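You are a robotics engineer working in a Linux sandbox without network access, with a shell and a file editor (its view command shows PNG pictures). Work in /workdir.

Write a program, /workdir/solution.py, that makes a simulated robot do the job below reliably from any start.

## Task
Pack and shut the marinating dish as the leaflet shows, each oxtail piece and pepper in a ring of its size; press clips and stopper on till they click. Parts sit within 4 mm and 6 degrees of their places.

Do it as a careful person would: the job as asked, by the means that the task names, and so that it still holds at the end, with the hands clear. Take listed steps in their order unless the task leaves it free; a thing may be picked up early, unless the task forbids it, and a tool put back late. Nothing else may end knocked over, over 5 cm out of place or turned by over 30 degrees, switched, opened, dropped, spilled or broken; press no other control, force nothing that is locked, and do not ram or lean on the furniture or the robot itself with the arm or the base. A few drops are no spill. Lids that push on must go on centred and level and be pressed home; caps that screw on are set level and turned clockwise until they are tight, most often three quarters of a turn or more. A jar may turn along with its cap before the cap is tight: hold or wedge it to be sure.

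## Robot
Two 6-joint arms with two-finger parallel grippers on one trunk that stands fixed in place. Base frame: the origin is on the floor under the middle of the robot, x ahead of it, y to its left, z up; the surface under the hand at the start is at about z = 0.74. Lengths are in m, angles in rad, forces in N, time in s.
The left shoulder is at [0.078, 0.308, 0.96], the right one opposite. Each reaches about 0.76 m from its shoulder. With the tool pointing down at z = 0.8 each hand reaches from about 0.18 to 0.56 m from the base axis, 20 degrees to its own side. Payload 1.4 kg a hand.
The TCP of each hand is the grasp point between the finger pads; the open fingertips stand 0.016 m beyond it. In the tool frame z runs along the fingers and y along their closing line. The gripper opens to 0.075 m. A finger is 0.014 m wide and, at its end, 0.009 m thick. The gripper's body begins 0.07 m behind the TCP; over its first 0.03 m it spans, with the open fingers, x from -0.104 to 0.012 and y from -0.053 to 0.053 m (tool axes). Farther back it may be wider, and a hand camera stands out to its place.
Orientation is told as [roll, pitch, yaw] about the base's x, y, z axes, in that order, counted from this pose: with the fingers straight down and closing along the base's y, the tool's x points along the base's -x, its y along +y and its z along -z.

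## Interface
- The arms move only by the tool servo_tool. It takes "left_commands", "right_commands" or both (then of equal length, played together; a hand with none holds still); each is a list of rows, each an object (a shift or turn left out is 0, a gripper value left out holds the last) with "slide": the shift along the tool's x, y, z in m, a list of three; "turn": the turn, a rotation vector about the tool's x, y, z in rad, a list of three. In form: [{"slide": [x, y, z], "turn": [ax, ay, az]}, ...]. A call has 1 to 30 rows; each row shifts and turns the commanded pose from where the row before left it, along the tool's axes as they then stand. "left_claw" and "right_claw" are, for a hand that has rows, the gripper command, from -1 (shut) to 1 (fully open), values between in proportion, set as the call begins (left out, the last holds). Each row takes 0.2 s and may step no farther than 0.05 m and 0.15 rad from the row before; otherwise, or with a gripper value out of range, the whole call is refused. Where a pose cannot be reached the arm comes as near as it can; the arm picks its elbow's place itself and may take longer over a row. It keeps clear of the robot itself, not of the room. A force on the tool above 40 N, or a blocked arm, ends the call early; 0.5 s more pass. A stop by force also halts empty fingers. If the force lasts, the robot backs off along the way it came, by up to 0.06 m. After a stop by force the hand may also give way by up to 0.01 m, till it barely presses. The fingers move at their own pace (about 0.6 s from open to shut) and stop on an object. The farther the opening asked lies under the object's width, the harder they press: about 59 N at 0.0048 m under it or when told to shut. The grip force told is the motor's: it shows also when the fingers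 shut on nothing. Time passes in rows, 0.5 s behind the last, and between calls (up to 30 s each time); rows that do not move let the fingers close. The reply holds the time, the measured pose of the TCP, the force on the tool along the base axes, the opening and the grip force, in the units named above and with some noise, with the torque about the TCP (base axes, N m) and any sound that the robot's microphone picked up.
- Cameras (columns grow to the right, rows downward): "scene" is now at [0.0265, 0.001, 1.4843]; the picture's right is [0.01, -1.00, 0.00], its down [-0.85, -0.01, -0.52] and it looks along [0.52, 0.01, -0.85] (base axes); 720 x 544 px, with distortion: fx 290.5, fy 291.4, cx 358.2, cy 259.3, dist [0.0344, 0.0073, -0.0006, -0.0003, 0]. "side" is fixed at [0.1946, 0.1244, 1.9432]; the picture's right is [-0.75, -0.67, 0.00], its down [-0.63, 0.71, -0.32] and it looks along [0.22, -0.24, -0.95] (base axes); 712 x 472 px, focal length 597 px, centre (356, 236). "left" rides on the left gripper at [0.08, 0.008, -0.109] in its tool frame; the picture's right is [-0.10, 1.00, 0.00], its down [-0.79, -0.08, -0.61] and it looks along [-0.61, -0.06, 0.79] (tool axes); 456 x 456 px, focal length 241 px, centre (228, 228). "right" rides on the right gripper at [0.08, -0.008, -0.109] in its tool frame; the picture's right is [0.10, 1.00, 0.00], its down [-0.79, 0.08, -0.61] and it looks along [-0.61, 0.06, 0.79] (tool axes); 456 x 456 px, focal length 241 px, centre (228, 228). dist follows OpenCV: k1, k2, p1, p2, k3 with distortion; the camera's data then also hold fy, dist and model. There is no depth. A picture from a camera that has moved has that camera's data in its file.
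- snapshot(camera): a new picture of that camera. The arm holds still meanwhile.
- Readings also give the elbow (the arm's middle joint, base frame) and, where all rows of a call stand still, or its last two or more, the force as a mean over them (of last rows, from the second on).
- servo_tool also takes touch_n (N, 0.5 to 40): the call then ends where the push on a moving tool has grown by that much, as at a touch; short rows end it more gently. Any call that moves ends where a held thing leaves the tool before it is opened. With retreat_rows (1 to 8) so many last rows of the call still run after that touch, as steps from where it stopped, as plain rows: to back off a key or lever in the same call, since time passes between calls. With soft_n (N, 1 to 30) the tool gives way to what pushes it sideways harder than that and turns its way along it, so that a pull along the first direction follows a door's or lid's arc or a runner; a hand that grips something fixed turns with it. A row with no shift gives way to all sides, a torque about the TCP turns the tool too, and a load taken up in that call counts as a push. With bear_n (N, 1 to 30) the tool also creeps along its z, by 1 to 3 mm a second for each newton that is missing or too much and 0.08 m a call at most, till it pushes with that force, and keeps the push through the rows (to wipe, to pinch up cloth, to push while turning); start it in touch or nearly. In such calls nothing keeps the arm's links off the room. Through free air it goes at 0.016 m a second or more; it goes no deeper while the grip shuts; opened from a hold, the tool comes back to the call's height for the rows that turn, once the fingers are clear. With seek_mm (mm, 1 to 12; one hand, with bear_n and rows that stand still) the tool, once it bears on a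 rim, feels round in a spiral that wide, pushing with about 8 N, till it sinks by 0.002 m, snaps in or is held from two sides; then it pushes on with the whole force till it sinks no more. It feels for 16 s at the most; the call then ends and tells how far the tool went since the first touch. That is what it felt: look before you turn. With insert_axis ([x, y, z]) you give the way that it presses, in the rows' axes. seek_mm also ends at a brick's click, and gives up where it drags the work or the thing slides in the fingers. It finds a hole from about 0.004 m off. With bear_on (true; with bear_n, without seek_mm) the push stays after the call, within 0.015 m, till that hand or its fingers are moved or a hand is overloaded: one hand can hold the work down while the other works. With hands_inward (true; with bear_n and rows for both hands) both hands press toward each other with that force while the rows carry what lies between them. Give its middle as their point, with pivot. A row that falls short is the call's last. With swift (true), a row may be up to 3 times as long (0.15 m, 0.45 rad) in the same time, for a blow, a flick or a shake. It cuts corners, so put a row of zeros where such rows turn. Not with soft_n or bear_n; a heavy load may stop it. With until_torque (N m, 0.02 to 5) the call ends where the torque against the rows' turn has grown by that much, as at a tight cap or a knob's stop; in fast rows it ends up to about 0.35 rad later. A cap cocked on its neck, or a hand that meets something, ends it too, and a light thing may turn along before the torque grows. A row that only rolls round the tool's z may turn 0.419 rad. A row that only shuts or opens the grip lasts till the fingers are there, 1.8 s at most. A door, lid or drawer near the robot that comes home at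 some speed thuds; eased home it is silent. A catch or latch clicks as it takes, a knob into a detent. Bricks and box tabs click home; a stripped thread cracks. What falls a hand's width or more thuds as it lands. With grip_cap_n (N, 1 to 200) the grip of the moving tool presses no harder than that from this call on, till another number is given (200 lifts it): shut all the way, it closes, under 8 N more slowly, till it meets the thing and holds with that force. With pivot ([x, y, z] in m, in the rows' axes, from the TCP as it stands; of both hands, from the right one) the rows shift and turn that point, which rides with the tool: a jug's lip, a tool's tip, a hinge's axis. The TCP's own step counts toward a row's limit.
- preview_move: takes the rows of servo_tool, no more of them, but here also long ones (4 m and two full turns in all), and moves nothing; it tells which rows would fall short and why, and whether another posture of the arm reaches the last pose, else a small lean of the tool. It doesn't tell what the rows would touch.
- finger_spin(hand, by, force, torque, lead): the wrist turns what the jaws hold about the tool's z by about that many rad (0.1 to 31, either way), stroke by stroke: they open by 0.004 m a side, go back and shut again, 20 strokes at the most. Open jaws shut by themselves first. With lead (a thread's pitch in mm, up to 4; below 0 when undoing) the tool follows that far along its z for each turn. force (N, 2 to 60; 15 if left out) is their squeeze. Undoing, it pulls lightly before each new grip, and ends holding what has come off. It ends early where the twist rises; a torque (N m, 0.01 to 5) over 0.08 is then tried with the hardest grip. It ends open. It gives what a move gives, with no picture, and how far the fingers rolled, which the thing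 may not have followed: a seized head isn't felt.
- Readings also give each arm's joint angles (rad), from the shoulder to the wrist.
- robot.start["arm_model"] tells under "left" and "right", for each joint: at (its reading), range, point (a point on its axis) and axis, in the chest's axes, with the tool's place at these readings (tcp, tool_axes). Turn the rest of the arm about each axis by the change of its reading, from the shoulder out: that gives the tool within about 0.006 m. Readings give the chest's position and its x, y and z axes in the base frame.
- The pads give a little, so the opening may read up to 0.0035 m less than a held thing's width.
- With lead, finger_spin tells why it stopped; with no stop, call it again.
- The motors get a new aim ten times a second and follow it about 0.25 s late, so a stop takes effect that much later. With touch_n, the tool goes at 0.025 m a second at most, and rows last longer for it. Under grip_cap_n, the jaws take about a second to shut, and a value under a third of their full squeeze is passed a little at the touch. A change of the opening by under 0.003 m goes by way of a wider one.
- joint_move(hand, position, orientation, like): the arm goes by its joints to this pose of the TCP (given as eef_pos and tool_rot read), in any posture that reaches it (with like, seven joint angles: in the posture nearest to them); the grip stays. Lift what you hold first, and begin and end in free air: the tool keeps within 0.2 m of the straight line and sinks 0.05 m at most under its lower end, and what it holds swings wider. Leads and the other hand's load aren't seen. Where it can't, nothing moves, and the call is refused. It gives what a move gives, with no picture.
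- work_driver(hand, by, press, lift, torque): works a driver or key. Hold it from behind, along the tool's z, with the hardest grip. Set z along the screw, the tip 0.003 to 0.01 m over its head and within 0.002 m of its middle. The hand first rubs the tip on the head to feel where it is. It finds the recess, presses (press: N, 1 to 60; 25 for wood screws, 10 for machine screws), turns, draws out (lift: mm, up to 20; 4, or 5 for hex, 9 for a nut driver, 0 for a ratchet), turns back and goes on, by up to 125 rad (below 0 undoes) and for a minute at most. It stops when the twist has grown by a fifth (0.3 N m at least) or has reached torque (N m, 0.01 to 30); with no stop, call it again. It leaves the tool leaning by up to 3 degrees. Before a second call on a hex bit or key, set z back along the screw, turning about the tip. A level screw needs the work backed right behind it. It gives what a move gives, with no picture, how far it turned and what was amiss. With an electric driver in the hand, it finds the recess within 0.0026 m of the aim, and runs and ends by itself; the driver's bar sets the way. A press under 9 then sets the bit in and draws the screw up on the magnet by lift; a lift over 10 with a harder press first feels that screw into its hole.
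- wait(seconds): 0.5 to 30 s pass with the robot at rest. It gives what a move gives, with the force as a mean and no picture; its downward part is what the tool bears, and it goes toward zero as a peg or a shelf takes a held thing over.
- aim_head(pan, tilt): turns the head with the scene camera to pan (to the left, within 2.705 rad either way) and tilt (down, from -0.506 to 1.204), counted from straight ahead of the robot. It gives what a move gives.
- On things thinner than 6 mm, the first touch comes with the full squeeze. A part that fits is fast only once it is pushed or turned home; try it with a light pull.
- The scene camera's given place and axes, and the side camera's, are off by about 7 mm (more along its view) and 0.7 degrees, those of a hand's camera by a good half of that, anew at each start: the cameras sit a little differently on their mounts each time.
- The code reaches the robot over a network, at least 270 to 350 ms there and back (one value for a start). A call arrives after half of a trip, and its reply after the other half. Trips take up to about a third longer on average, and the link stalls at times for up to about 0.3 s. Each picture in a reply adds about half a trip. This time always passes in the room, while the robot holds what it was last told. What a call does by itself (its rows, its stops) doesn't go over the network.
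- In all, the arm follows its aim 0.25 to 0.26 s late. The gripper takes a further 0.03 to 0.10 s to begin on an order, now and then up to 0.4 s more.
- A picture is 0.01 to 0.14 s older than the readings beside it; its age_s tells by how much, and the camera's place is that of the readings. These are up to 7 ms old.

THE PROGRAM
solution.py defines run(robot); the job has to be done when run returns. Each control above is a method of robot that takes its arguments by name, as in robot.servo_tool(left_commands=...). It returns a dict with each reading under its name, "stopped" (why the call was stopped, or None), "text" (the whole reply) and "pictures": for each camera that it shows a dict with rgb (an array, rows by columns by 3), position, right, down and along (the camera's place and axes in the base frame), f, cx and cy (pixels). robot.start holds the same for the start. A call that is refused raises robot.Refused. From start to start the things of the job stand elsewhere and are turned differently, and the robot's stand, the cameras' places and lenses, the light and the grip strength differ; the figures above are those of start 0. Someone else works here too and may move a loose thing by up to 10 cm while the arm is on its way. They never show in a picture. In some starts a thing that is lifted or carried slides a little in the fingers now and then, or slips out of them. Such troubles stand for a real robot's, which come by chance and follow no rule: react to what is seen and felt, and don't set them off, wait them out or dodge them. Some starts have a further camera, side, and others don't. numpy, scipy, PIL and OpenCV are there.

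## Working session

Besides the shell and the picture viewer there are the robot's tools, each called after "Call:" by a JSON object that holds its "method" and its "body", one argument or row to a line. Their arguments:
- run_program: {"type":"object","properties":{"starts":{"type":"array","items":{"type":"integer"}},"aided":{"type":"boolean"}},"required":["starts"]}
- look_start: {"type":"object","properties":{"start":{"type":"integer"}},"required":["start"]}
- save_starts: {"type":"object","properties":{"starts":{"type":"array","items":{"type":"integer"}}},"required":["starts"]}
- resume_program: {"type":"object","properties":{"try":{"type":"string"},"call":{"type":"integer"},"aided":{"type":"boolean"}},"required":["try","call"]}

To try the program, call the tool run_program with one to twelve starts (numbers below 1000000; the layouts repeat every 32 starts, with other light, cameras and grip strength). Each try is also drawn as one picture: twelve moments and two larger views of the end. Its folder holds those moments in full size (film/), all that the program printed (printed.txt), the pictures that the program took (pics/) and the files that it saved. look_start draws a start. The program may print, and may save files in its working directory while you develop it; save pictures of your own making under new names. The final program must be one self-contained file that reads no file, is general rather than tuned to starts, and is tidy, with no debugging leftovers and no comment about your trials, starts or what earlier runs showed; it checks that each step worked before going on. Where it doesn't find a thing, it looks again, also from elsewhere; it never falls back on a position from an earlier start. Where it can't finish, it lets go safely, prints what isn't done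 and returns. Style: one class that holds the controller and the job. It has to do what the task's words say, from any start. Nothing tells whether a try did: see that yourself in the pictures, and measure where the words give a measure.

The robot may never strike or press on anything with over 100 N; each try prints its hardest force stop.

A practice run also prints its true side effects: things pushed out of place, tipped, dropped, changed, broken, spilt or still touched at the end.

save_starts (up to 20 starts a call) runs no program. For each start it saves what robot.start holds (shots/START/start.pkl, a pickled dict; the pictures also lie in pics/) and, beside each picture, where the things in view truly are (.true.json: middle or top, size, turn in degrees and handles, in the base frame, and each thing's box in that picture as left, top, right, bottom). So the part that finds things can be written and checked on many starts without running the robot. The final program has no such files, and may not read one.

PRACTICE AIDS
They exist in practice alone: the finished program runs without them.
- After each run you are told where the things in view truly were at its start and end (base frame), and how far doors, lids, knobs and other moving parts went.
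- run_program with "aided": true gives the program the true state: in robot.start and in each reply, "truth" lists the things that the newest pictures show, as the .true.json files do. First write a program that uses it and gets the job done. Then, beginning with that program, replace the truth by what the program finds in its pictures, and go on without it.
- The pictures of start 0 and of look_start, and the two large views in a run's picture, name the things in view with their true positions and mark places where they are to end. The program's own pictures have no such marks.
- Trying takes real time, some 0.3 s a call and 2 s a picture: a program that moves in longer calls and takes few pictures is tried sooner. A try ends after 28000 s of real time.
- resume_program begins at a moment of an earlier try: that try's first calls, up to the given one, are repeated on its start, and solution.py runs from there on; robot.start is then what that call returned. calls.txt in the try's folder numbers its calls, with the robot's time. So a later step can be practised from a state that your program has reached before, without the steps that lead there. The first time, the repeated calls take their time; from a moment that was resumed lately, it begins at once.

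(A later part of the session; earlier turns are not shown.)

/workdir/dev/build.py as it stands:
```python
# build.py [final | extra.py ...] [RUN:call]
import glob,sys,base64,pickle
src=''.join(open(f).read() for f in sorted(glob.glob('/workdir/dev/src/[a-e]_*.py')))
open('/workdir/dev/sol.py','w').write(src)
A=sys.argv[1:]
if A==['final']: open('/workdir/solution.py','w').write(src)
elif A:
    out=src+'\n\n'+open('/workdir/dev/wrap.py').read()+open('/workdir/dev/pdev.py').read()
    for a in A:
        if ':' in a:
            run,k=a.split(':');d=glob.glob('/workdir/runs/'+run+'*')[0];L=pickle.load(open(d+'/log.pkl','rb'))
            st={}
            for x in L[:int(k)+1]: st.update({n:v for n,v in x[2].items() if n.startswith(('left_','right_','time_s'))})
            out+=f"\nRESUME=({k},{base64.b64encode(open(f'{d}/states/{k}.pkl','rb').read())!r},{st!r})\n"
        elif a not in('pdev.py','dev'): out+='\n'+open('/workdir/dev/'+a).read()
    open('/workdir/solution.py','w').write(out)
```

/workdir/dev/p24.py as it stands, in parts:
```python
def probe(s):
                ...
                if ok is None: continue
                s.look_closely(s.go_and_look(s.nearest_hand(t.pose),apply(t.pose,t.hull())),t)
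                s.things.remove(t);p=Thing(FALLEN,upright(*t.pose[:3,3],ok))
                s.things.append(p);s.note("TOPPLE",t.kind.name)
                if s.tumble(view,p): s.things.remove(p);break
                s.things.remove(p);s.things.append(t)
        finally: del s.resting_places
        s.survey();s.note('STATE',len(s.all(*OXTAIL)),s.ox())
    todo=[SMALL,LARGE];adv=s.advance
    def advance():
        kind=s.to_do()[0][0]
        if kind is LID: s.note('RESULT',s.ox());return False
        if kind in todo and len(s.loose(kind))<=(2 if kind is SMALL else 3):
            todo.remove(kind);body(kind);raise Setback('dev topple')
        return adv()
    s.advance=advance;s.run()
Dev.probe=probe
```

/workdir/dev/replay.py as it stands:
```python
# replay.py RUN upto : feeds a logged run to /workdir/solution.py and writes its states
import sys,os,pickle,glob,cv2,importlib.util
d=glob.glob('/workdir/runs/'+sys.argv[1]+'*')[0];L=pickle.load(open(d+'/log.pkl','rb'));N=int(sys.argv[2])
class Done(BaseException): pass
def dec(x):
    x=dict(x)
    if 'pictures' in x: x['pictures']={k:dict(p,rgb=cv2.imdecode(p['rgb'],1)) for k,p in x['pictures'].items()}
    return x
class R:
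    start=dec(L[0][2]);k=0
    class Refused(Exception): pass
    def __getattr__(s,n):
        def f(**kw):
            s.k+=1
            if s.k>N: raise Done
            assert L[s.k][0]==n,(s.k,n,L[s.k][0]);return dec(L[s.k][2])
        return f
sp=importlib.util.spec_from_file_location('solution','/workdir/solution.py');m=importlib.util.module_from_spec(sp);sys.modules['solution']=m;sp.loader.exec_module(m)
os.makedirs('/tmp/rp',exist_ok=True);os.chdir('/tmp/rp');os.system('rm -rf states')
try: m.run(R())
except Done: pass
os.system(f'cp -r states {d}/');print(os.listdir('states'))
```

```bash
cd /workdir/dev; sed -i 's/todo=\[SMALL,LARGE\];adv=s.advance/todo=[SMALL,LARGE];adv=Dev.advance/; s/    def advance():/    def advance(s):/; s/return adv()/return adv(s)/; s/s.advance=advance;s.run()/Dev.advance=advance;s.run()/' p24.py; tail -9 p24.py; python build.py p24.py; cp -r ../runs/053_start161 /tmp/keep161; python replay.py 053_start161 15 2>&1 | tail -3
```

```text
    todo=[SMALL,LARGE];adv=Dev.advance
    def advance(s):
        kind=s.to_do()[0][0]
        if kind is LID: s.note('RESULT',s.ox());return False
        if kind in todo and len(s.loose(kind))<=(2 if kind is SMALL else 3):
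            todo.remove(kind);body(kind);raise Setback('dev topple')
        return adv(s)
    Dev.advance=advance;s.run()
Dev.probe=probe
['4.pkl']
```

Call:
{"method": "run_program", "body": {
  "starts": [161,167,169,133,170,171,174,176],
  "aided": true
}}

```text
start 161: the program ran to its end; ended at 1424 s after 522 calls; force stops 0; side effects: none; picture: runs/055_start161/film.png
truly, at the start (base frame, m): marinating dish middle [0.408, -0.2, 0.77], turned -90.0 degrees; marinating rack middle [0.549, 0.1, 0.761], turned -90.0 degrees; large curried oxtail piece middle [0.392, 0.174, 0.761], turned -70.0 degrees; large curried oxtail piece middle [0.392, 0.099, 0.761], turned -3.0 degrees; large curried oxtail piece middle [0.322, 0.068, 0.761], turned 4.0 degrees; large curried oxtail piece middle [0.478, 0.292, 0.757], turned -95.0 degrees; small curried oxtail piece middle [0.398, 0.302, 0.757], turned 13.0 degrees; small curried oxtail piece middle [0.392, 0.023, 0.761], turned -3.0 degrees; scotch bonnet pepper middle [0.286, -0.147, 0.756], turned 50.0 degrees; scotch bonnet pepper middle [0.553, -0.158, 0.756], turned -100.0 degrees; marinating lid middle [0.409, -0.561, 0.757], turned 92.0 degrees; lid clip middle [0.561, -0.081, 0.751], turned -46.0 degrees; lid clip middle [0.529, -0.238, 0.751], turned -69.0 degrees; lid clip middle [0.611, -0.195, 0.751], turned -107.0 degrees; lid clip middle [0.536, -0.323, 0.751], turned 11.0 degrees; vent stopper middle [0.604, -0.345, 0.752], turned 51.0 degrees
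truly, at the end (base frame, m): marinating dish middle [0.409, -0.2, 0.77], turned -91.0 degrees; marinating rack middle [0.409, -0.2, 0.767], turned -91.0 degrees; large curried oxtail piece middle [0.449, -0.125, 0.77], turned -146.0 degrees; large curried oxtail piece middle [0.446, -0.276, 0.77], turned -162.0 degrees; large curried oxtail piece middle [0.371, -0.276, 0.77], turned -59.0 degrees; large curried oxtail piece middle [0.372, -0.122, 0.77], turned 78.0 degrees; small curried oxtail piece middle [0.366, -0.201, 0.77], turned -71.0 degrees; small curried oxtail piece middle [0.453, -0.2, 0.77], turned 30.0 degrees; scotch bonnet pepper middle [0.408, -0.236, 0.769], turned -15.0 degrees; scotch bonnet pepper middle [0.409, -0.162, 0.769], turned 93.0 degrees; marinating lid middle [0.409, -0.561, 0.757], turned 92.0 degrees; lid clip middle [0.561, -0.081, 0.751], turned -46.0 degrees; lid clip middle [0.529, -0.238, 0.751], turned -69.0 degrees; lid clip middle [0.611, -0.195, 0.751], turned -107.0 degrees; lid clip middle [0.536, -0.323, 0.751], turned 11.0 degrees; vent stopper middle [0.604, -0.345, 0.752], turned 51.0 degrees
Setback: dev topple
Setback: dev topple
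Not done: 1 x lid, 4 x clip, 1 x stopper

start 167: the program ran to its end; ended at 1619 s after 593 calls; force stops 0; side effects: none; picture: runs/055_start167/film.png
truly, at the start (base frame, m): marinating dish middle [0.4, -0.228, 0.77], turned -92.0 degrees; marinating rack middle [0.603, 0.151, 0.761], turned -83.0 degrees; large curried oxtail piece middle [0.391, 0.171, 0.761], turned -94.0 degrees; large curried oxtail piece middle [0.446, 0.078, 0.761], turned -7.0 degrees; large curried oxtail piece middle [0.373, 0.009, 0.761], turned 60.0 degrees; large curried oxtail piece middle [0.442, 0.295, 0.757], turned 91.0 degrees; small curried oxtail piece middle [0.375, 0.086, 0.761], turned -74.0 degrees; small curried oxtail piece middle [0.44, 0.003, 0.761], turned -7.0 degrees; scotch bonnet pepper middle [0.633, -0.039, 0.756], turned -171.0 degrees; scotch bonnet pepper middle [0.538, -0.266, 0.756], turned -68.0 degrees; marinating lid middle [0.581, -0.61, 0.757], turned -80.0 degrees; lid clip middle [0.671, -0.213, 0.751], turned -10.0 degrees; lid clip middle [0.613, -0.126, 0.751], turned -114.0 degrees; lid clip middle [0.573, -0.387, 0.751], turned -37.0 degrees; lid clip middle [0.526, -0.071, 0.751], turned 98.0 degrees; vent stopper middle [0.554, -0.206, 0.752], turned 83.0 degrees
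truly, at the end (base frame, m): marinating dish middle [0.401, -0.228, 0.77], turned -92.0 degrees; marinating rack middle [0.401, -0.228, 0.767], turned -93.0 degrees; large curried oxtail piece middle [0.443, -0.154, 0.77], turned -148.0 degrees; large curried oxtail piece middle [0.358, -0.303, 0.77], turned -143.0 degrees; large curried oxtail piece middle [0.435, -0.307, 0.77], turned -74.0 degrees; large curried oxtail piece middle [0.366, -0.148, 0.77], turned -104.0 degrees; small curried oxtail piece middle [0.357, -0.226, 0.77], turned -63.0 degrees; small curried oxtail piece middle [0.445, -0.229, 0.77], turned 178.0 degrees; scotch bonnet pepper middle [0.403, -0.191, 0.769], turned 4.0 degrees; scotch bonnet pepper middle [0.401, -0.265, 0.769], turned -37.0 degrees; marinating lid middle [0.581, -0.61, 0.757], turned -80.0 degrees; lid clip middle [0.671, -0.213, 0.751], turned -10.0 degrees; lid clip middle [0.613, -0.126, 0.751], turned -114.0 degrees; lid clip middle [0.573, -0.387, 0.751], turned -37.0 degrees; lid clip middle [0.526, -0.071, 0.751], turned 98.0 degrees; vent stopper middle [0.554, -0.206, 0.752], turned 83.0 degrees
Setback: dev topple
Setback: dev topple
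Setback: the large oxtail is not where it was seen
Not done: 1 x lid, 4 x clip, 1 x stopper

start 169: the program ran to its end; ended at 1322 s after 468 calls; force stops 0; side effects: none; picture: runs/055_start169/film.png
truly, at the start (base frame, m): marinating dish middle [0.375, -0.069, 0.77], turned -94.0 degrees; marinating rack middle [0.556, 0.326, 0.761], turned -75.0 degrees; large curried oxtail piece middle [0.337, 0.309, 0.761], turned -100.0 degrees; large curried oxtail piece middle [0.381, 0.237, 0.761], turned -3.0 degrees; large curried oxtail piece middle [0.314, 0.162, 0.761], turned 64.0 degrees; large curried oxtail piece middle [0.375, 0.432, 0.757], turned -126.0 degrees; small curried oxtail piece middle [0.269, 0.44, 0.757], turned -162.0 degrees; small curried oxtail piece middle [0.381, 0.162, 0.761], turned -3.0 degrees; scotch bonnet pepper middle [0.596, -0.048, 0.756], turned -72.0 degrees; scotch bonnet pepper middle [0.573, 0.135, 0.756], turned -151.0 degrees; marinating lid middle [0.453, -0.333, 0.757], turned 1.0 degrees; lid clip middle [0.507, -0.059, 0.751], turned 47.0 degrees; lid clip middle [0.494, 0.139, 0.751], turned 21.0 degrees; lid clip middle [0.517, -0.184, 0.751], turned -171.0 degrees; lid clip middle [0.563, -0.132, 0.751], turned -131.0 degrees; vent stopper middle [0.587, -0.189, 0.752], turned -149.0 degrees
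truly, at the end (base frame, m): marinating dish middle [0.375, -0.069, 0.77], turned -94.0 degrees; marinating rack middle [0.375, -0.068, 0.767], turned -94.0 degrees; large curried oxtail piece middle [0.337, 0.309, 0.761], turned -100.0 degrees; large curried oxtail piece middle [0.381, 0.237, 0.761], turned -3.0 degrees; large curried oxtail piece middle [0.314, 0.162, 0.761], turned 64.0 degrees; large curried oxtail piece middle [0.375, 0.432, 0.757], turned -126.0 degrees; small curried oxtail piece middle [0.419, -0.073, 0.77], turned -108.0 degrees; small curried oxtail piece middle [0.51, 0.311, 0.758], turned 8.0 degrees; scotch bonnet pepper middle [0.372, -0.105, 0.769], turned -127.0 degrees; scotch bonnet pepper middle [0.378, -0.031, 0.769], turned -3.0 degrees; marinating lid middle [0.453, -0.333, 0.757], turned 1.0 degrees; lid clip middle [0.507, -0.059, 0.751], turned 47.0 degrees; lid clip middle [0.494, 0.139, 0.751], turned 21.0 degrees; lid clip middle [0.517, -0.184, 0.751], turned -171.0 degrees; lid clip middle [0.563, -0.132, 0.751], turned -131.0 degrees; vent stopper middle [0.587, -0.189, 0.752], turned -149.0 degrees
Setback: the left hand was stopped on its way
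Setback: dev topple
Setback: the small oxtail is not where it was seen
Setback: the small oxtail is not where it was seen
Setback: the small oxtail is not where it was seen
Setback: the small oxtail is not where it was seen
Setback: the small oxtail is not where it was seen
Setback: the small oxtail is not where it was seen
Not done: 1 x small oxtail, 4 x large oxtail, 1 x lid, 4 x clip, 1 x stopper

start 133: the program ran to its end; ended at 1973 s after 762 calls; force stops 0; side effects: none; picture: runs/055_start133/film.png
truly, at the start (base frame, m): marinating dish middle [0.355, -0.1, 0.77], turned -90.0 degrees; marinating rack middle [0.503, 0.197, 0.761], turned -93.0 degrees; large curried oxtail piece middle [0.354, 0.275, 0.761], turned -70.0 degrees; large curried oxtail piece middle [0.276, 0.175, 0.761], turned -38.0 degrees; large curried oxtail piece middle [0.383, 0.366, 0.757], turned 171.0 degrees; large curried oxtail piece middle [0.286, 0.275, 0.761], turned 131.0 degrees; small curried oxtail piece middle [0.494, -0.081, 0.757], turned 49.0 degrees; small curried oxtail piece middle [0.354, 0.124, 0.761], turned -3.0 degrees; scotch bonnet pepper middle [0.505, 0.041, 0.756], turned -99.0 degrees; scotch bonnet pepper middle [0.228, -0.044, 0.756], turned -82.0 degrees; marinating lid middle [0.384, -0.44, 0.757], turned 35.0 degrees; lid clip middle [0.229, -0.192, 0.751], turned 42.0 degrees; lid clip middle [0.492, -0.239, 0.751], turned 48.0 degrees; lid clip middle [0.507, -0.163, 0.751], turned -37.0 degrees; lid clip middle [0.486, -0.006, 0.751], turned 92.0 degrees; vent stopper middle [0.567, -0.075, 0.752], turned -46.0 degrees
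truly, at the end (base frame, m): marinating dish middle [0.355, -0.1, 0.77], turned -90.0 degrees; marinating rack middle [0.356, -0.101, 0.767], turned -90.0 degrees; large curried oxtail piece middle [0.354, 0.275, 0.761], turned -70.0 degrees; large curried oxtail piece middle [0.276, 0.175, 0.761], turned -38.0 degrees; large curried oxtail piece middle [0.383, 0.366, 0.757], turned 171.0 degrees; large curried oxtail piece middle [0.286, 0.275, 0.761], turned 131.0 degrees; small curried oxtail piece middle [0.398, -0.1, 0.77], turned 77.0 degrees; small curried oxtail piece middle [0.473, 0.302, 0.758], turned -177.0 degrees; scotch bonnet pepper middle [0.354, -0.063, 0.769], turned -131.0 degrees; scotch bonnet pepper middle [0.357, -0.136, 0.769], turned 146.0 degrees; marinating lid middle [0.384, -0.44, 0.757], turned 35.0 degrees; lid clip middle [0.229, -0.192, 0.751], turned 42.0 degrees; lid clip middle [0.492, -0.239, 0.751], turned 48.0 degrees; lid clip middle [0.507, -0.163, 0.751], turned -37.0 degrees; lid clip middle [0.486, -0.006, 0.751], turned 92.0 degrees; vent stopper middle [0.567, -0.075, 0.752], turned -46.0 degrees
Setback: dev topple
Setback: the small oxtail is not where it was seen
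Setback: the small oxtail is not where it was seen
Setback: the small oxtail is not where it was seen
Setback: the small oxtail is not where it was seen
Setback: the small oxtail is not where it was seen
Setback: the small oxtail is not where it was seen
Setback: the small oxtail is not where it was seen
Setback: the small oxtail is not where it was seen
Setback: the small oxtail is not where it was seen
Setback: the small oxtail is not where it was seen
Setback: the small oxtail is not where it was seen
Setback: the small oxtail is not where it was seen
Setback: the small oxtail is not where it was seen
Setback: the small oxtail is not where it was seen
Setback: the small oxtail is not where it was seen
Setback: the small oxtail is not where it was seen
Setback: the small oxtail is not where it was seen
Setback: the small oxtail is not where it was seen
Not done: 1 x small oxtail, 4 x large oxtail, 1 x lid, 4 x clip, 1 x stopper

start 170: the program ran to its end; ended at 1805 s after 639 calls; force stops 0; side effects: none; picture: runs/055_start170/film.png
truly, at the start (base frame, m): marinating dish middle [0.405, -0.25, 0.77], turned -90.0 degrees; marinating rack middle [0.67, 0.1, 0.761], turned -153.0 degrees; large curried oxtail piece middle [0.42, 0.05, 0.761], turned 15.0 degrees; large curried oxtail piece middle [0.456, 0.247, 0.757], turned -14.0 degrees; large curried oxtail piece middle [0.336, -0.025, 0.761], turned 64.0 degrees; large curried oxtail piece middle [0.336, 0.125, 0.761], turned 131.0 degrees; small curried oxtail piece middle [0.332, 0.051, 0.761], turned -70.0 degrees; small curried oxtail piece middle [0.28, -0.161, 0.757], turned -165.0 degrees; scotch bonnet pepper middle [0.539, -0.091, 0.756], turned 25.0 degrees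; scotch bonnet pepper middle [0.602, -0.055, 0.756], turned 65.0 degrees; marinating lid middle [0.464, -0.628, 0.757], turned 121.0 degrees; lid clip middle [0.596, -0.39, 0.751], turned -11.0 degrees; lid clip middle [0.545, -0.187, 0.751], turned 47.0 degrees; lid clip middle [0.6, -0.21, 0.751], turned -103.0 degrees; lid clip middle [0.533, -0.408, 0.751], turned -74.0 degrees; vent stopper middle [0.568, -0.306, 0.752], turned -144.0 degrees
truly, at the end (base frame, m): marinating dish middle [0.406, -0.25, 0.77], turned -90.0 degrees; marinating rack middle [0.406, -0.251, 0.767], turned -90.0 degrees; large curried oxtail piece middle [0.367, -0.173, 0.77], turned 63.0 degrees; large curried oxtail piece middle [0.442, -0.325, 0.77], turned -160.0 degrees; large curried oxtail piece middle [0.367, -0.325, 0.77], turned -42.0 degrees; large curried oxtail piece middle [0.443, -0.174, 0.77], turned -146.0 degrees; small curried oxtail piece middle [0.361, -0.251, 0.77], turned -149.0 degrees; small curried oxtail piece middle [0.45, -0.252, 0.77], turned 52.0 degrees; scotch bonnet pepper middle [0.407, -0.285, 0.769], turned -21.0 degrees; scotch bonnet pepper middle [0.406, -0.214, 0.769], turned -88.0 degrees; marinating lid middle [0.464, -0.628, 0.757], turned 121.0 degrees; lid clip middle [0.596, -0.39, 0.751], turned -11.0 degrees; lid clip middle [0.545, -0.187, 0.751], turned 47.0 degrees; lid clip middle [0.6, -0.21, 0.751], turned -103.0 degrees; lid clip middle [0.533, -0.408, 0.751], turned -74.0 degrees; vent stopper middle [0.568, -0.306, 0.752], turned -144.0 degrees
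Setback: dev topple
Setback: the small oxtail is not where it was seen
Setback: the small oxtail is not where it was seen
Setback: no hand can bring the small oxtail to its place
Setback: dev topple
Setback: the large oxtail is not where it was seen
Setback: the large oxtail is not where it was seen
Not done: 1 x lid, 4 x clip, 1 x stopper

start 171: the program ran to its end; ended at 1485 s after 531 calls; force stops 0; side effects: none; picture: runs/055_start171/film.png
truly, at the start (base frame, m): marinating dish middle [0.355, -0.1, 0.77], turned -90.0 degrees; marinating rack middle [0.526, 0.239, 0.761], turned -92.0 degrees; large curried oxtail piece middle [0.361, 0.276, 0.761], turned -69.0 degrees; large curried oxtail piece middle [0.373, 0.405, 0.757], turned 177.0 degrees; large curried oxtail piece middle [0.287, 0.14, 0.761], turned 105.0 degrees; large curried oxtail piece middle [0.289, 0.23, 0.761], turned -1.0 degrees; small curried oxtail piece middle [0.218, 0.013, 0.757], turned 164.0 degrees; small curried oxtail piece middle [0.364, 0.126, 0.761], turned -2.0 degrees; scotch bonnet pepper middle [0.539, 0.034, 0.756], turned -65.0 degrees; scotch bonnet pepper middle [0.507, -0.069, 0.756], turned 67.0 degrees; marinating lid middle [0.396, -0.476, 0.757], turned -98.0 degrees; lid clip middle [0.514, -0.215, 0.751], turned -179.0 degrees; lid clip middle [0.487, -0.158, 0.751], turned -92.0 degrees; lid clip middle [0.566, -0.197, 0.751], turned 146.0 degrees; lid clip middle [0.41, -0.28, 0.751], turned 98.0 degrees; vent stopper middle [0.544, -0.148, 0.752], turned 170.0 degrees
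truly, at the end (base frame, m): marinating dish middle [0.355, -0.1, 0.77], turned -90.0 degrees; marinating rack middle [0.355, -0.099, 0.767], turned -90.0 degrees; large curried oxtail piece middle [0.318, -0.175, 0.77], turned 121.0 degrees; large curried oxtail piece middle [0.394, -0.023, 0.77], turned -62.0 degrees; large curried oxtail piece middle [0.394, -0.175, 0.77], turned -137.0 degrees; large curried oxtail piece middle [0.318, -0.023, 0.77], turned 41.0 degrees; small curried oxtail piece middle [0.4, -0.099, 0.77], turned 76.0 degrees; small curried oxtail piece middle [0.312, -0.1, 0.77], turned -48.0 degrees; scotch bonnet pepper middle [0.356, -0.063, 0.769], turned -108.0 degrees; scotch bonnet pepper middle [0.354, -0.136, 0.769], turned 97.0 degrees; marinating lid middle [0.396, -0.476, 0.757], turned -98.0 degrees; lid clip middle [0.514, -0.215, 0.751], turned -179.0 degrees; lid clip middle [0.487, -0.158, 0.751], turned -92.0 degrees; lid clip middle [0.566, -0.197, 0.751], turned 146.0 degrees; lid clip middle [0.41, -0.28, 0.751], turned 98.0 degrees; vent stopper middle [0.544, -0.148, 0.752], turned 170.0 degrees
Setback: the right hand met something on its way down
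Setback: dev topple
Setback: the large oxtail is not where it was seen
Not done: 1 x lid, 4 x clip, 1 x stopper

start 174: the program ran to its end; ended at 1493 s after 554 calls; force stops 0; side effects: none; picture: runs/055_start174/film.png
truly, at the start (base frame, m): marinating dish middle [0.339, -0.223, 0.77], turned -84.0 degrees; marinating rack middle [0.579, 0.173, 0.761], turned 76.0 degrees; large curried oxtail piece middle [0.33, 0.273, 0.757], turned -169.0 degrees; large curried oxtail piece middle [0.374, 0.08, 0.761], turned -12.0 degrees; large curried oxtail piece middle [0.296, 0.017, 0.761], turned 55.0 degrees; large curried oxtail piece middle [0.32, 0.166, 0.761], turned 122.0 degrees; small curried oxtail piece middle [0.304, 0.093, 0.761], turned -79.0 degrees; small curried oxtail piece middle [0.362, 0.006, 0.761], turned -12.0 degrees; scotch bonnet pepper middle [0.486, -0.038, 0.756], turned 37.0 degrees; scotch bonnet pepper middle [0.553, -0.148, 0.756], turned -168.0 degrees; marinating lid middle [0.377, -0.556, 0.757], turned 154.0 degrees; lid clip middle [0.501, -0.244, 0.751], turned -113.0 degrees; lid clip middle [0.547, -0.297, 0.751], turned -81.0 degrees; lid clip middle [0.526, -0.198, 0.751], turned 90.0 degrees; lid clip middle [0.484, -0.315, 0.751], turned -54.0 degrees; vent stopper middle [0.538, -0.353, 0.752], turned -117.0 degrees
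truly, at the end (base frame, m): marinating dish middle [0.339, -0.223, 0.77], turned -84.0 degrees; marinating rack middle [0.339, -0.223, 0.767], turned 96.0 degrees; large curried oxtail piece middle [0.293, -0.152, 0.77], turned -61.0 degrees; large curried oxtail piece middle [0.384, -0.294, 0.77], turned -169.0 degrees; large curried oxtail piece middle [0.369, -0.144, 0.77], turned 39.0 degrees; large curried oxtail piece middle [0.31, -0.303, 0.77], turned -147.0 degrees; small curried oxtail piece middle [0.295, -0.228, 0.77], turned 168.0 degrees; small curried oxtail piece middle [0.382, -0.22, 0.77], turned 53.0 degrees; scotch bonnet pepper middle [0.343, -0.259, 0.769], turned -22.0 degrees; scotch bonnet pepper middle [0.336, -0.187, 0.769], turned 158.0 degrees; marinating lid middle [0.377, -0.556, 0.757], turned 154.0 degrees; lid clip middle [0.501, -0.244, 0.751], turned -113.0 degrees; lid clip middle [0.547, -0.297, 0.751], turned -81.0 degrees; lid clip middle [0.526, -0.198, 0.751], turned 90.0 degrees; lid clip middle [0.484, -0.315, 0.751], turned -54.0 degrees; vent stopper middle [0.538, -0.353, 0.752], turned -117.0 degrees
Setback: dev topple
Setback: the small oxtail is not where it was seen
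Setback: dev topple
Setback: the large oxtail is not where it was seen
Not done: 1 x lid, 4 x clip, 1 x stopper

start 176: the program ran to its end; ended at 1343 s after 484 calls; force stops 0; side effects: none; picture: runs/055_start176/film.png
truly, at the start (base frame, m): marinating dish middle [0.318, -0.092, 0.77], turned -86.0 degrees; marinating rack middle [0.581, 0.262, 0.761], turned 96.0 degrees; large curried oxtail piece middle [0.364, 0.281, 0.761], turned -79.0 degrees; large curried oxtail piece middle [0.353, 0.206, 0.761], turned -12.0 degrees; large curried oxtail piece middle [0.275, 0.143, 0.761], turned 55.0 degrees; large curried oxtail piece middle [0.298, 0.292, 0.761], turned 122.0 degrees; small curried oxtail piece middle [0.52, 0.05, 0.757], turned -87.0 degrees; small curried oxtail piece middle [0.341, 0.132, 0.761], turned -12.0 degrees; scotch bonnet pepper middle [0.506, -0.095, 0.756], turned -21.0 degrees; scotch bonnet pepper middle [0.462, -0.229, 0.756], turned 0.0 degrees; marinating lid middle [0.408, -0.402, 0.757], turned -178.0 degrees; lid clip middle [0.45, -0.106, 0.751], turned -143.0 degrees; lid clip middle [0.456, 0.028, 0.751], turned -48.0 degrees; lid clip middle [0.54, 0.108, 0.751], turned -75.0 degrees; lid clip middle [0.484, -0.153, 0.751], turned 88.0 degrees; vent stopper middle [0.382, -0.286, 0.752], turned -154.0 degrees
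truly, at the end (base frame, m): marinating dish middle [0.318, -0.092, 0.77], turned -86.0 degrees; marinating rack middle [0.318, -0.092, 0.767], turned 94.0 degrees; large curried oxtail piece middle [0.284, -0.172, 0.77], turned 145.0 degrees; large curried oxtail piece middle [0.273, -0.019, 0.77], turned 87.0 degrees; large curried oxtail piece middle [0.361, -0.165, 0.77], turned -131.0 degrees; large curried oxtail piece middle [0.351, -0.014, 0.77], turned -17.0 degrees; small curried oxtail piece middle [0.362, -0.089, 0.77], turned -53.0 degrees; small curried oxtail piece middle [0.274, -0.094, 0.77], turned -2.0 degrees; scotch bonnet pepper middle [0.321, -0.129, 0.769], turned 179.0 degrees; scotch bonnet pepper middle [0.314, -0.055, 0.769], turned -161.0 degrees; marinating lid middle [0.408, -0.402, 0.757], turned -178.0 degrees; lid clip middle [0.45, -0.106, 0.751], turned -143.0 degrees; lid clip middle [0.456, 0.028, 0.751], turned -48.0 degrees; lid clip middle [0.54, 0.108, 0.751], turned -75.0 degrees; lid clip middle [0.484, -0.153, 0.751], turned 88.0 degrees; vent stopper middle [0.382, -0.286, 0.752], turned -154.0 degrees
Setback: dev topple
Setback: dev topple
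Not done: 1 x lid, 4 x clip, 1 x stopper
```

```bash
cd /workdir/runs; for s in 161 167 170 171 174 176; do echo == $s; grep -E "STATE|RESULT|SETBACK|!!" 055_start$s/notes.txt | cut -c1-130; done; for s in 169 133; do echo == $s; awk '/STATE/{p=1} p' 055_start$s/notes.txt | grep -vE "survey|lower|home|touch" | head -34 | cut -c1-170; done
```

```text
== 161
170 456s STATE 5 sm[387.0 286.0 758.0]y1t90
170 456s SETBACK dev topple
343 927s STATE 5 la[339.0 50.0 765.0]y77t91
343 927s SETBACK dev topple
521 1417s RESULT 
== 167
216 589s STATE 5 sm[391.0 -510.0 756.0]y-77t94
216 589s SETBACK dev topple
395 1062s STATE 6 la[383.0 373.0 761.0]y119t91
395 1062s SETBACK dev topple
406 1098s SETBACK the large oxtail is not where it was seen
592 1612s RESULT 
== 170
226 630s STATE 6 sm[367.0 253.0 758.0]y22t90
226 630s SETBACK dev topple
280 782s SETBACK the small oxtail is not where it was seen
290 806s SETBACK the small oxtail is not where it was seen
329 924s SETBACK no hand can bring the small oxtail to its place
437 1220s STATE 6 la[360.0 259.0 761.0]y2t91
437 1220s SETBACK dev topple
531 1485s SETBACK the large oxtail is not where it was seen
571 1612s SETBACK the large oxtail is not where it was seen
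637 1794s RESULT 
== 171
163 449s   !!   right hand out of reach, approached as far as the arm can: row 3 (row 3: the arm would meet the robot's body; shor
163 449s SETBACK the right hand met something on its way down
305 836s STATE 6 la[478.0 401.0 761.0]y-2t88
305 836s SETBACK dev topple
364 1000s SETBACK the large oxtail is not where it was seen
529 1474s RESULT 
== 174
191 505s STATE 6 sm[420.0 277.0 761.0]y165t89
191 505s SETBACK dev topple
235 610s SETBACK the small oxtail is not where it was seen
386 1022s STATE 6 la[502.0 294.0 766.0]y69t71
386 1022s SETBACK dev topple
474 1259s SETBACK the large oxtail is not where it was seen
552 1481s RESULT 
== 176
180 481s STATE 5 sm[485.0 399.0 758.0]y-160t90
180 481s SETBACK dev topple
337 924s STATE 5 la[437.0 393.0 761.0]y22t88
337 924s SETBACK dev topple
483 1336s RESULT 
== 169
205 561s STATE 6 sm[510.0 311.0 758.0]y8t90
205 561s SETBACK dev topple
208 569s    locate dish  sup 0.97 c0.92 seen 0.98 h0 moved [0.8 -1.7 -1.6 0.1 0.1 0.0] err[-18.1 -8.8 -1.6 0.3]
208 569s    locate rack  sup 0.85 c0.40 seen 0.78 h14 moved [1.4 0.8 0.6 -0.0 -0.1 0.1] err[-17.8 -9.4 -1.0 0.4]
208 569s    locate rack  sup 0.84 c0.41 seen 0.78 h14 moved [-0.1 0.0 -0.6 0.0 0.0 -0.0] err[-17.9 -9.4 -0.6 0.4]
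208 569s    locate pepper  sup 0.93 c0.72 seen 0.96 h0 moved [-0.8 1.4 -0.1 0.0 -0.0 0.0] err[-18.5 -9.4 -0.7 -15.6]
208 569s    locate pepper  sup 0.93 c0.63 seen 0.97 h0 moved [-0.2 0.6 -0.0 -0.0 -0.0 -0.0] err[-18.2 -9.5 -0.7 63.5]
208 569s  INSPECTED True est [1.4 0.8 0.1] rack[-1.9 -1.1 0.0] sc1.2/1.0 sc1.2/3.1
208 569s PLAN small oxtail [255.9 430.8 740.0] left seat [400.4 -80.0 753.0] cost 4.6 w43 face 195 tilt 16 spin 75   cpu 0.4
211 582s    locate small oxtail  sup 0.75 c0.63 seen 0.98 h0 moved [-0.7 -1.9 -0.1 -0.0 -0.0 153.7] err[-15.8 -6.1 -0.1 -2.3]
216 592s    hold sup 0.50 c0.52 seen 0.72 h0 gap 36.4 moved [-2.5 1.7 -0.3 -0.0 -0.0 4.7] err[-16.2 -5.6 -0.4 1.6]
216 592s  take True gap 36.4
219 601s    hold sup 0.42 c0.52 seen 0.69 h0 gap 36.4 moved [-0.2 0.1 -0.1 -0.0 0.0 -0.9] err[-17.2 -7.4 1.5 0.2]
219 601s    locate rack  sup 0.82 c0.58 seen 0.46 h23 moved [-0.1 -0.5 2.4 0.2 0.5 -0.1] err[-17.4 -9.6 2.4 0.3]
219 601s   aim: tool off [-19.3 0.9 -65.4 -0.0 -0.0 -0.0] world [0.9 0.7 68.2] TRUE[1.4 -0.4 69.0 4.1] tilt 1 EST[0.1 1.2 70.5]
222 607s    hold sup 0.49 c0.61 seen 0.70 h0 gap 36.4 moved [0.2 -0.3 -0.0 -0.0 0.0 0.4] err[-18.1 -8.9 1.4 0.5]
222 607s    locate rack  sup 0.79 c0.56 seen 0.46 h26 moved [-0.3 0.9 2.6 0.1 0.6 -0.1] err[-18.3 -9.8 2.6 0.2]
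222 607s   aim: tool off [-5.7 -0.6 -20.1 -0.0 0.0 0.0] world [-0.1 -0.5 20.9] TRUE[0.6 -1.0 22.0 4.1] tilt 1 EST[0.2 -0.3 23.4]
233 637s    hold sup 0.49 c0.61 seen 0.71 h0 gap 36.4 moved [0.0 0.0 0.0 -0.0 0.0 -0.9] err[-18.1 -9.3 1.6 -0.3]
233 637s    locate rack  sup 0.77 c0.57 seen 0.44 h25 moved [-0.0 0.1 2.7 0.1 0.6 -0.0] err[-18.3 -9.8 2.7 0.1]
233 637s   aim: tool off [-11.2 -1.5 -4.3 -0.0 0.0 0.0] world [9.5 -2.1 7.2] TRUE[1.4 -0.4 15.0 4.1] tilt 0 EST[8.4 4.8 9.9]
239 654s    hold sup 0.67 c0.63 seen 0.84 h0 gap 36.4 moved [0.1 0.4 1.1 -0.0 0.0 -2.9] err[-9.3 -10.0 -3.7 -3.1]
239 654s    locate rack  sup 0.82 c0.60 seen 0.46 h30 moved [-0.0 -0.2 2.7 0.1 0.6 0.0] err[-18.1 -9.9 2.7 0.2]
239 654s   aim: tool off [-6.8 -0.9 -5.6 0.0 -0.0 0.0] world [4.9 -1.1 7.2] TRUE[-6.0 -5.7 17.0 4.1] tilt 1 EST[4.4 2.5 9.9]
247 676s    hold sup 0.71 c0.58 seen 0.89 h0 gap 36.4 moved [0.3 -0.1 0.5 -0.0 0.0 -4.7] err[-3.9 -11.3 -6.8 -8.0]
247 676s    locate rack  sup 0.83 c0.66 seen 0.46 h30 moved [0.3 0.0 3.1 0.1 0.6 0.0] err[-18.1 -9.6 3.0 0.2]
247 676s   aim: tool off [4.4 -0.7 -2.2 0.0 0.0 -0.0] world [-4.8 -0.4 0.9] TRUE[-11.1 -8.9 7.0 4.1] tilt 1 EST[-3.4 -3.5 3.9]
250 683s    hold sup 0.52 c0.59 seen 0.83 h0 gap 36.4 moved [-0.2 -0.3 -1.2 -0.0 0.0 8.4] err[-10.0 -9.6 -4.6 -0.4]
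250 683s    locate rack  sup 0.82 c0.63 seen 0.45 h29 moved [0.1 0.2 2.5 0.1 0.6 -0.1] err[-18.3 -9.4 2.5 0.1]
250 683s   aim: tool off [1.5 -0.5 -1.1 -0.0 0.0 -0.0] world [-1.8 -0.4 0.6] TRUE[-6.7 -6.3 7.0 5.1] tilt 1 EST[-1.1 -1.4 3.0]
254 692s    locate rack  sup 0.81 c0.57 seen 0.55 h24 moved [-0.2 -0.7 3.0 0.0 0.4 0.1] err[-17.6 -9.7 3.0 0.2]
254 692s    locate small oxtail  sup 0.70 c0.72 seen 0.99 h0 moved [-3.9 -2.1 0.0 -0.0 0.0 10.9] err[-15.7 -9.5 5.0 10.5]
254 692s   sits small oxtail False [-3.9 -2.1 0.0 -0.0 0.0 10.9]
254 692s  CORRECT small oxtail TRUE[-5.2 -3.6 -2.0 5.1] tilt 11 EST[-3.7 -2.3 0.0]
== 133
157 432s STATE 5 sm[473.0 302.0 758.0]y-177t90
157 432s SETBACK dev topple
160 439s    locate dish  sup 0.93 c0.87 seen 1.00 h0 moved [1.5 -2.4 -1.2 0.1 0.0 0.2] err[11.2 -0.4 -1.2 0.1]
160 439s    locate rack  sup 0.77 c0.41 seen 0.79 h28 moved [-0.6 -0.4 0.4 -0.0 -0.1 0.3] err[10.7 -0.0 -0.8 0.4]
160 439s    locate rack  sup 0.78 c0.41 seen 0.78 h28 moved [-0.0 0.0 -0.8 0.1 -0.1 -0.0] err[10.6 -0.0 -0.8 0.4]
160 439s    locate pepper  sup 1.00 c0.92 seen 0.97 h0 moved [1.3 -0.5 -0.0 0.0 -0.0 -0.0] err[11.1 -0.3 -0.8 64.9]
160 439s    locate pepper  sup 1.00 c0.76 seen 0.97 h0 moved [2.1 -0.4 -0.1 -0.0 0.0 0.0] err[10.4 -0.3 -0.8 -79.9]
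160 439s  INSPECTED True est [-0.6 -0.4 0.3] rack[1.0 1.0 0.0] sc2.8/1.4 sc1.4/2.0
184 502s PLAN small oxtail [505.7 -81.7 740.0] right seat [410.4 -100.5 753.0] cost 3.6 w43 face 180 tilt 8 spin 90   cpu 0.3
187 514s    locate small oxtail  sup 0.73 c0.59 seen 0.98 h0 moved [1.1 2.3 -0.0 -0.0 0.0 -25.6] err[11.7 -1.9 -0.0 -3.1]
187 514s    locate dish  sup 1.00 c0.99 seen 0.59 h0 moved [-2.0 -0.0 0.1 0.0 -0.0 -0.1] err[11.2 -2.5 0.1 0.1]
187 514s    locate clip  sup 0.93 c0.69 seen 0.51 h0 moved [2.5 -0.3 -0.0 -0.0 -0.0 7.1] err[12.3 -1.4 -0.0 1.6]
187 514s    locate clip  sup 0.96 c0.70 seen 0.99 h0 moved [-1.6 1.4 -0.4 0.0 -0.0 0.0] err[11.8 -1.6 -0.4 0.8]
187 514s    locate stopper  sup 1.00 c0.97 seen 0.69 h0 moved [-0.8 -1.1 -0.1 -0.0 0.0 -0.0] err[12.5 -1.0 -0.1 30.4]
192 524s    hold sup 0.78 c0.61 seen 0.62 h0 gap 32.9 moved [-0.7 1.0 0.1 0.0 -0.0 2.4] err[11.9 -1.0 -0.1 -3.7]
192 524s  take True gap 32.9
195 530s    hold sup 0.70 c0.65 seen 0.62 h0 gap 32.9 moved [-0.0 0.1 -0.0 0.0 -0.0 1.7] err[11.6 -2.4 -1.4 -2.1]
195 530s    locate rack  sup 0.89 c0.55 seen 0.62 h38 moved [1.1 0.6 -0.4 0.0 -0.2 -0.0] err[10.0 -1.0 -0.4 0.4]
195 530s   aim: tool off [-9.1 -5.4 -68.4 0.0 0.0 0.0] world [-0.1 -4.8 69.0] TRUE[0.6 3.6 70.0 6.0] tilt 0 EST[-1.4 4.6 68.6]
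198 535s    hold sup 0.70 c0.71 seen 0.62 h0 gap 32.9 moved [0.1 -0.1 -0.1 0.0 -0.0 -0.3] err[10.6 -2.0 -0.5 -2.3]
198 535s    locate rack  sup 0.83 c0.61 seen 0.58 h32 moved [-0.5 0.2 -0.0 0.0 -0.1 -0.1] err[9.8 -1.5 -0.0 0.3]
198 535s   aim: tool off [-2.2 1.0 -16.4 -0.0 0.0 0.0] world [0.0 1.1 16.6] TRUE[1.3 -1.5 17.0 6.0] tilt 0 EST[0.3 -1.0 16.5]
207 560s    hold sup 0.70 c0.70 seen 0.62 h0 gap 32.9 moved [-0.0 0.1 -0.0 0.0 -0.0 0.8] err[11.1 -2.4 -0.5 -1.5]
207 560s    locate rack  sup 0.82 c0.63 seen 0.54 h32 moved [-0.1 0.3 -0.0 -0.1 -0.1 0.1] err[9.5 -1.6 -0.0 0.3]
207 560s   aim: tool off [1.1 -0.2 -0.6 0.0 -0.0 0.0] world [-1.2 -0.2 0.4] TRUE[1.9 -0.2 0.0 6.0] tilt 0 EST[1.0 0.6 0.4]
211 568s    locate rack  sup 0.89 c0.47 seen 0.54 h26 moved [0.8 0.3 0.8 0.2 0.0 0.0] err[9.3 -0.9 0.8 0.4]
211 568s    locate small oxtail  sup 0.87 c0.73 seen 0.99 h0 moved [0.9 0.2 0.1 -0.0 -0.0 -1.7] err[10.2 -1.4 0.6 -3.1]
211 568s   sits small oxtail True [0.9 0.2 0.1 -0.0 -0.0 -1.7]
211 568s  CONFIRM small oxtail True TRUE[1.9 -0.2 0.0 6.0] tilt 0 EST[0.9 0.2 0.0]
213 573s    locate dish  sup 0.93 c0.86 seen 1.00 h0 moved [0.8 -1.4 -1.1 0.1 0.0 0.1] err[11.2 -0.5 -1.1 0.1]
213 573s    locate rack  sup 0.80 c0.44 seen 0.71 h28 moved [-0.6 -0.4 0.4 -0.0 -0.1 0.3] err[10.6 -0.1 -0.6 0.4]
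213 573s    locate rack  sup 0.80 c0.44 seen 0.71 h28 moved [-0.0 0.0 -0.6 0.1 -0.1 -0.0] err[10.6 -0.1 -0.6 0.4]
213 573s    locate pepper  sup 1.00 c0.93 seen 0.97 h0 moved [1.6 -0.1 -0.0 -0.0 -0.0 -0.0] err[11.2 0.1 -0.6 64.9]
213 573s    locate pepper  sup 0.90 c0.71 seen 0.97 h0 moved [1.9 -0.5 -0.1 -0.0 0.0 0.0] err[10.6 -0.4 -0.6 -79.9]
```

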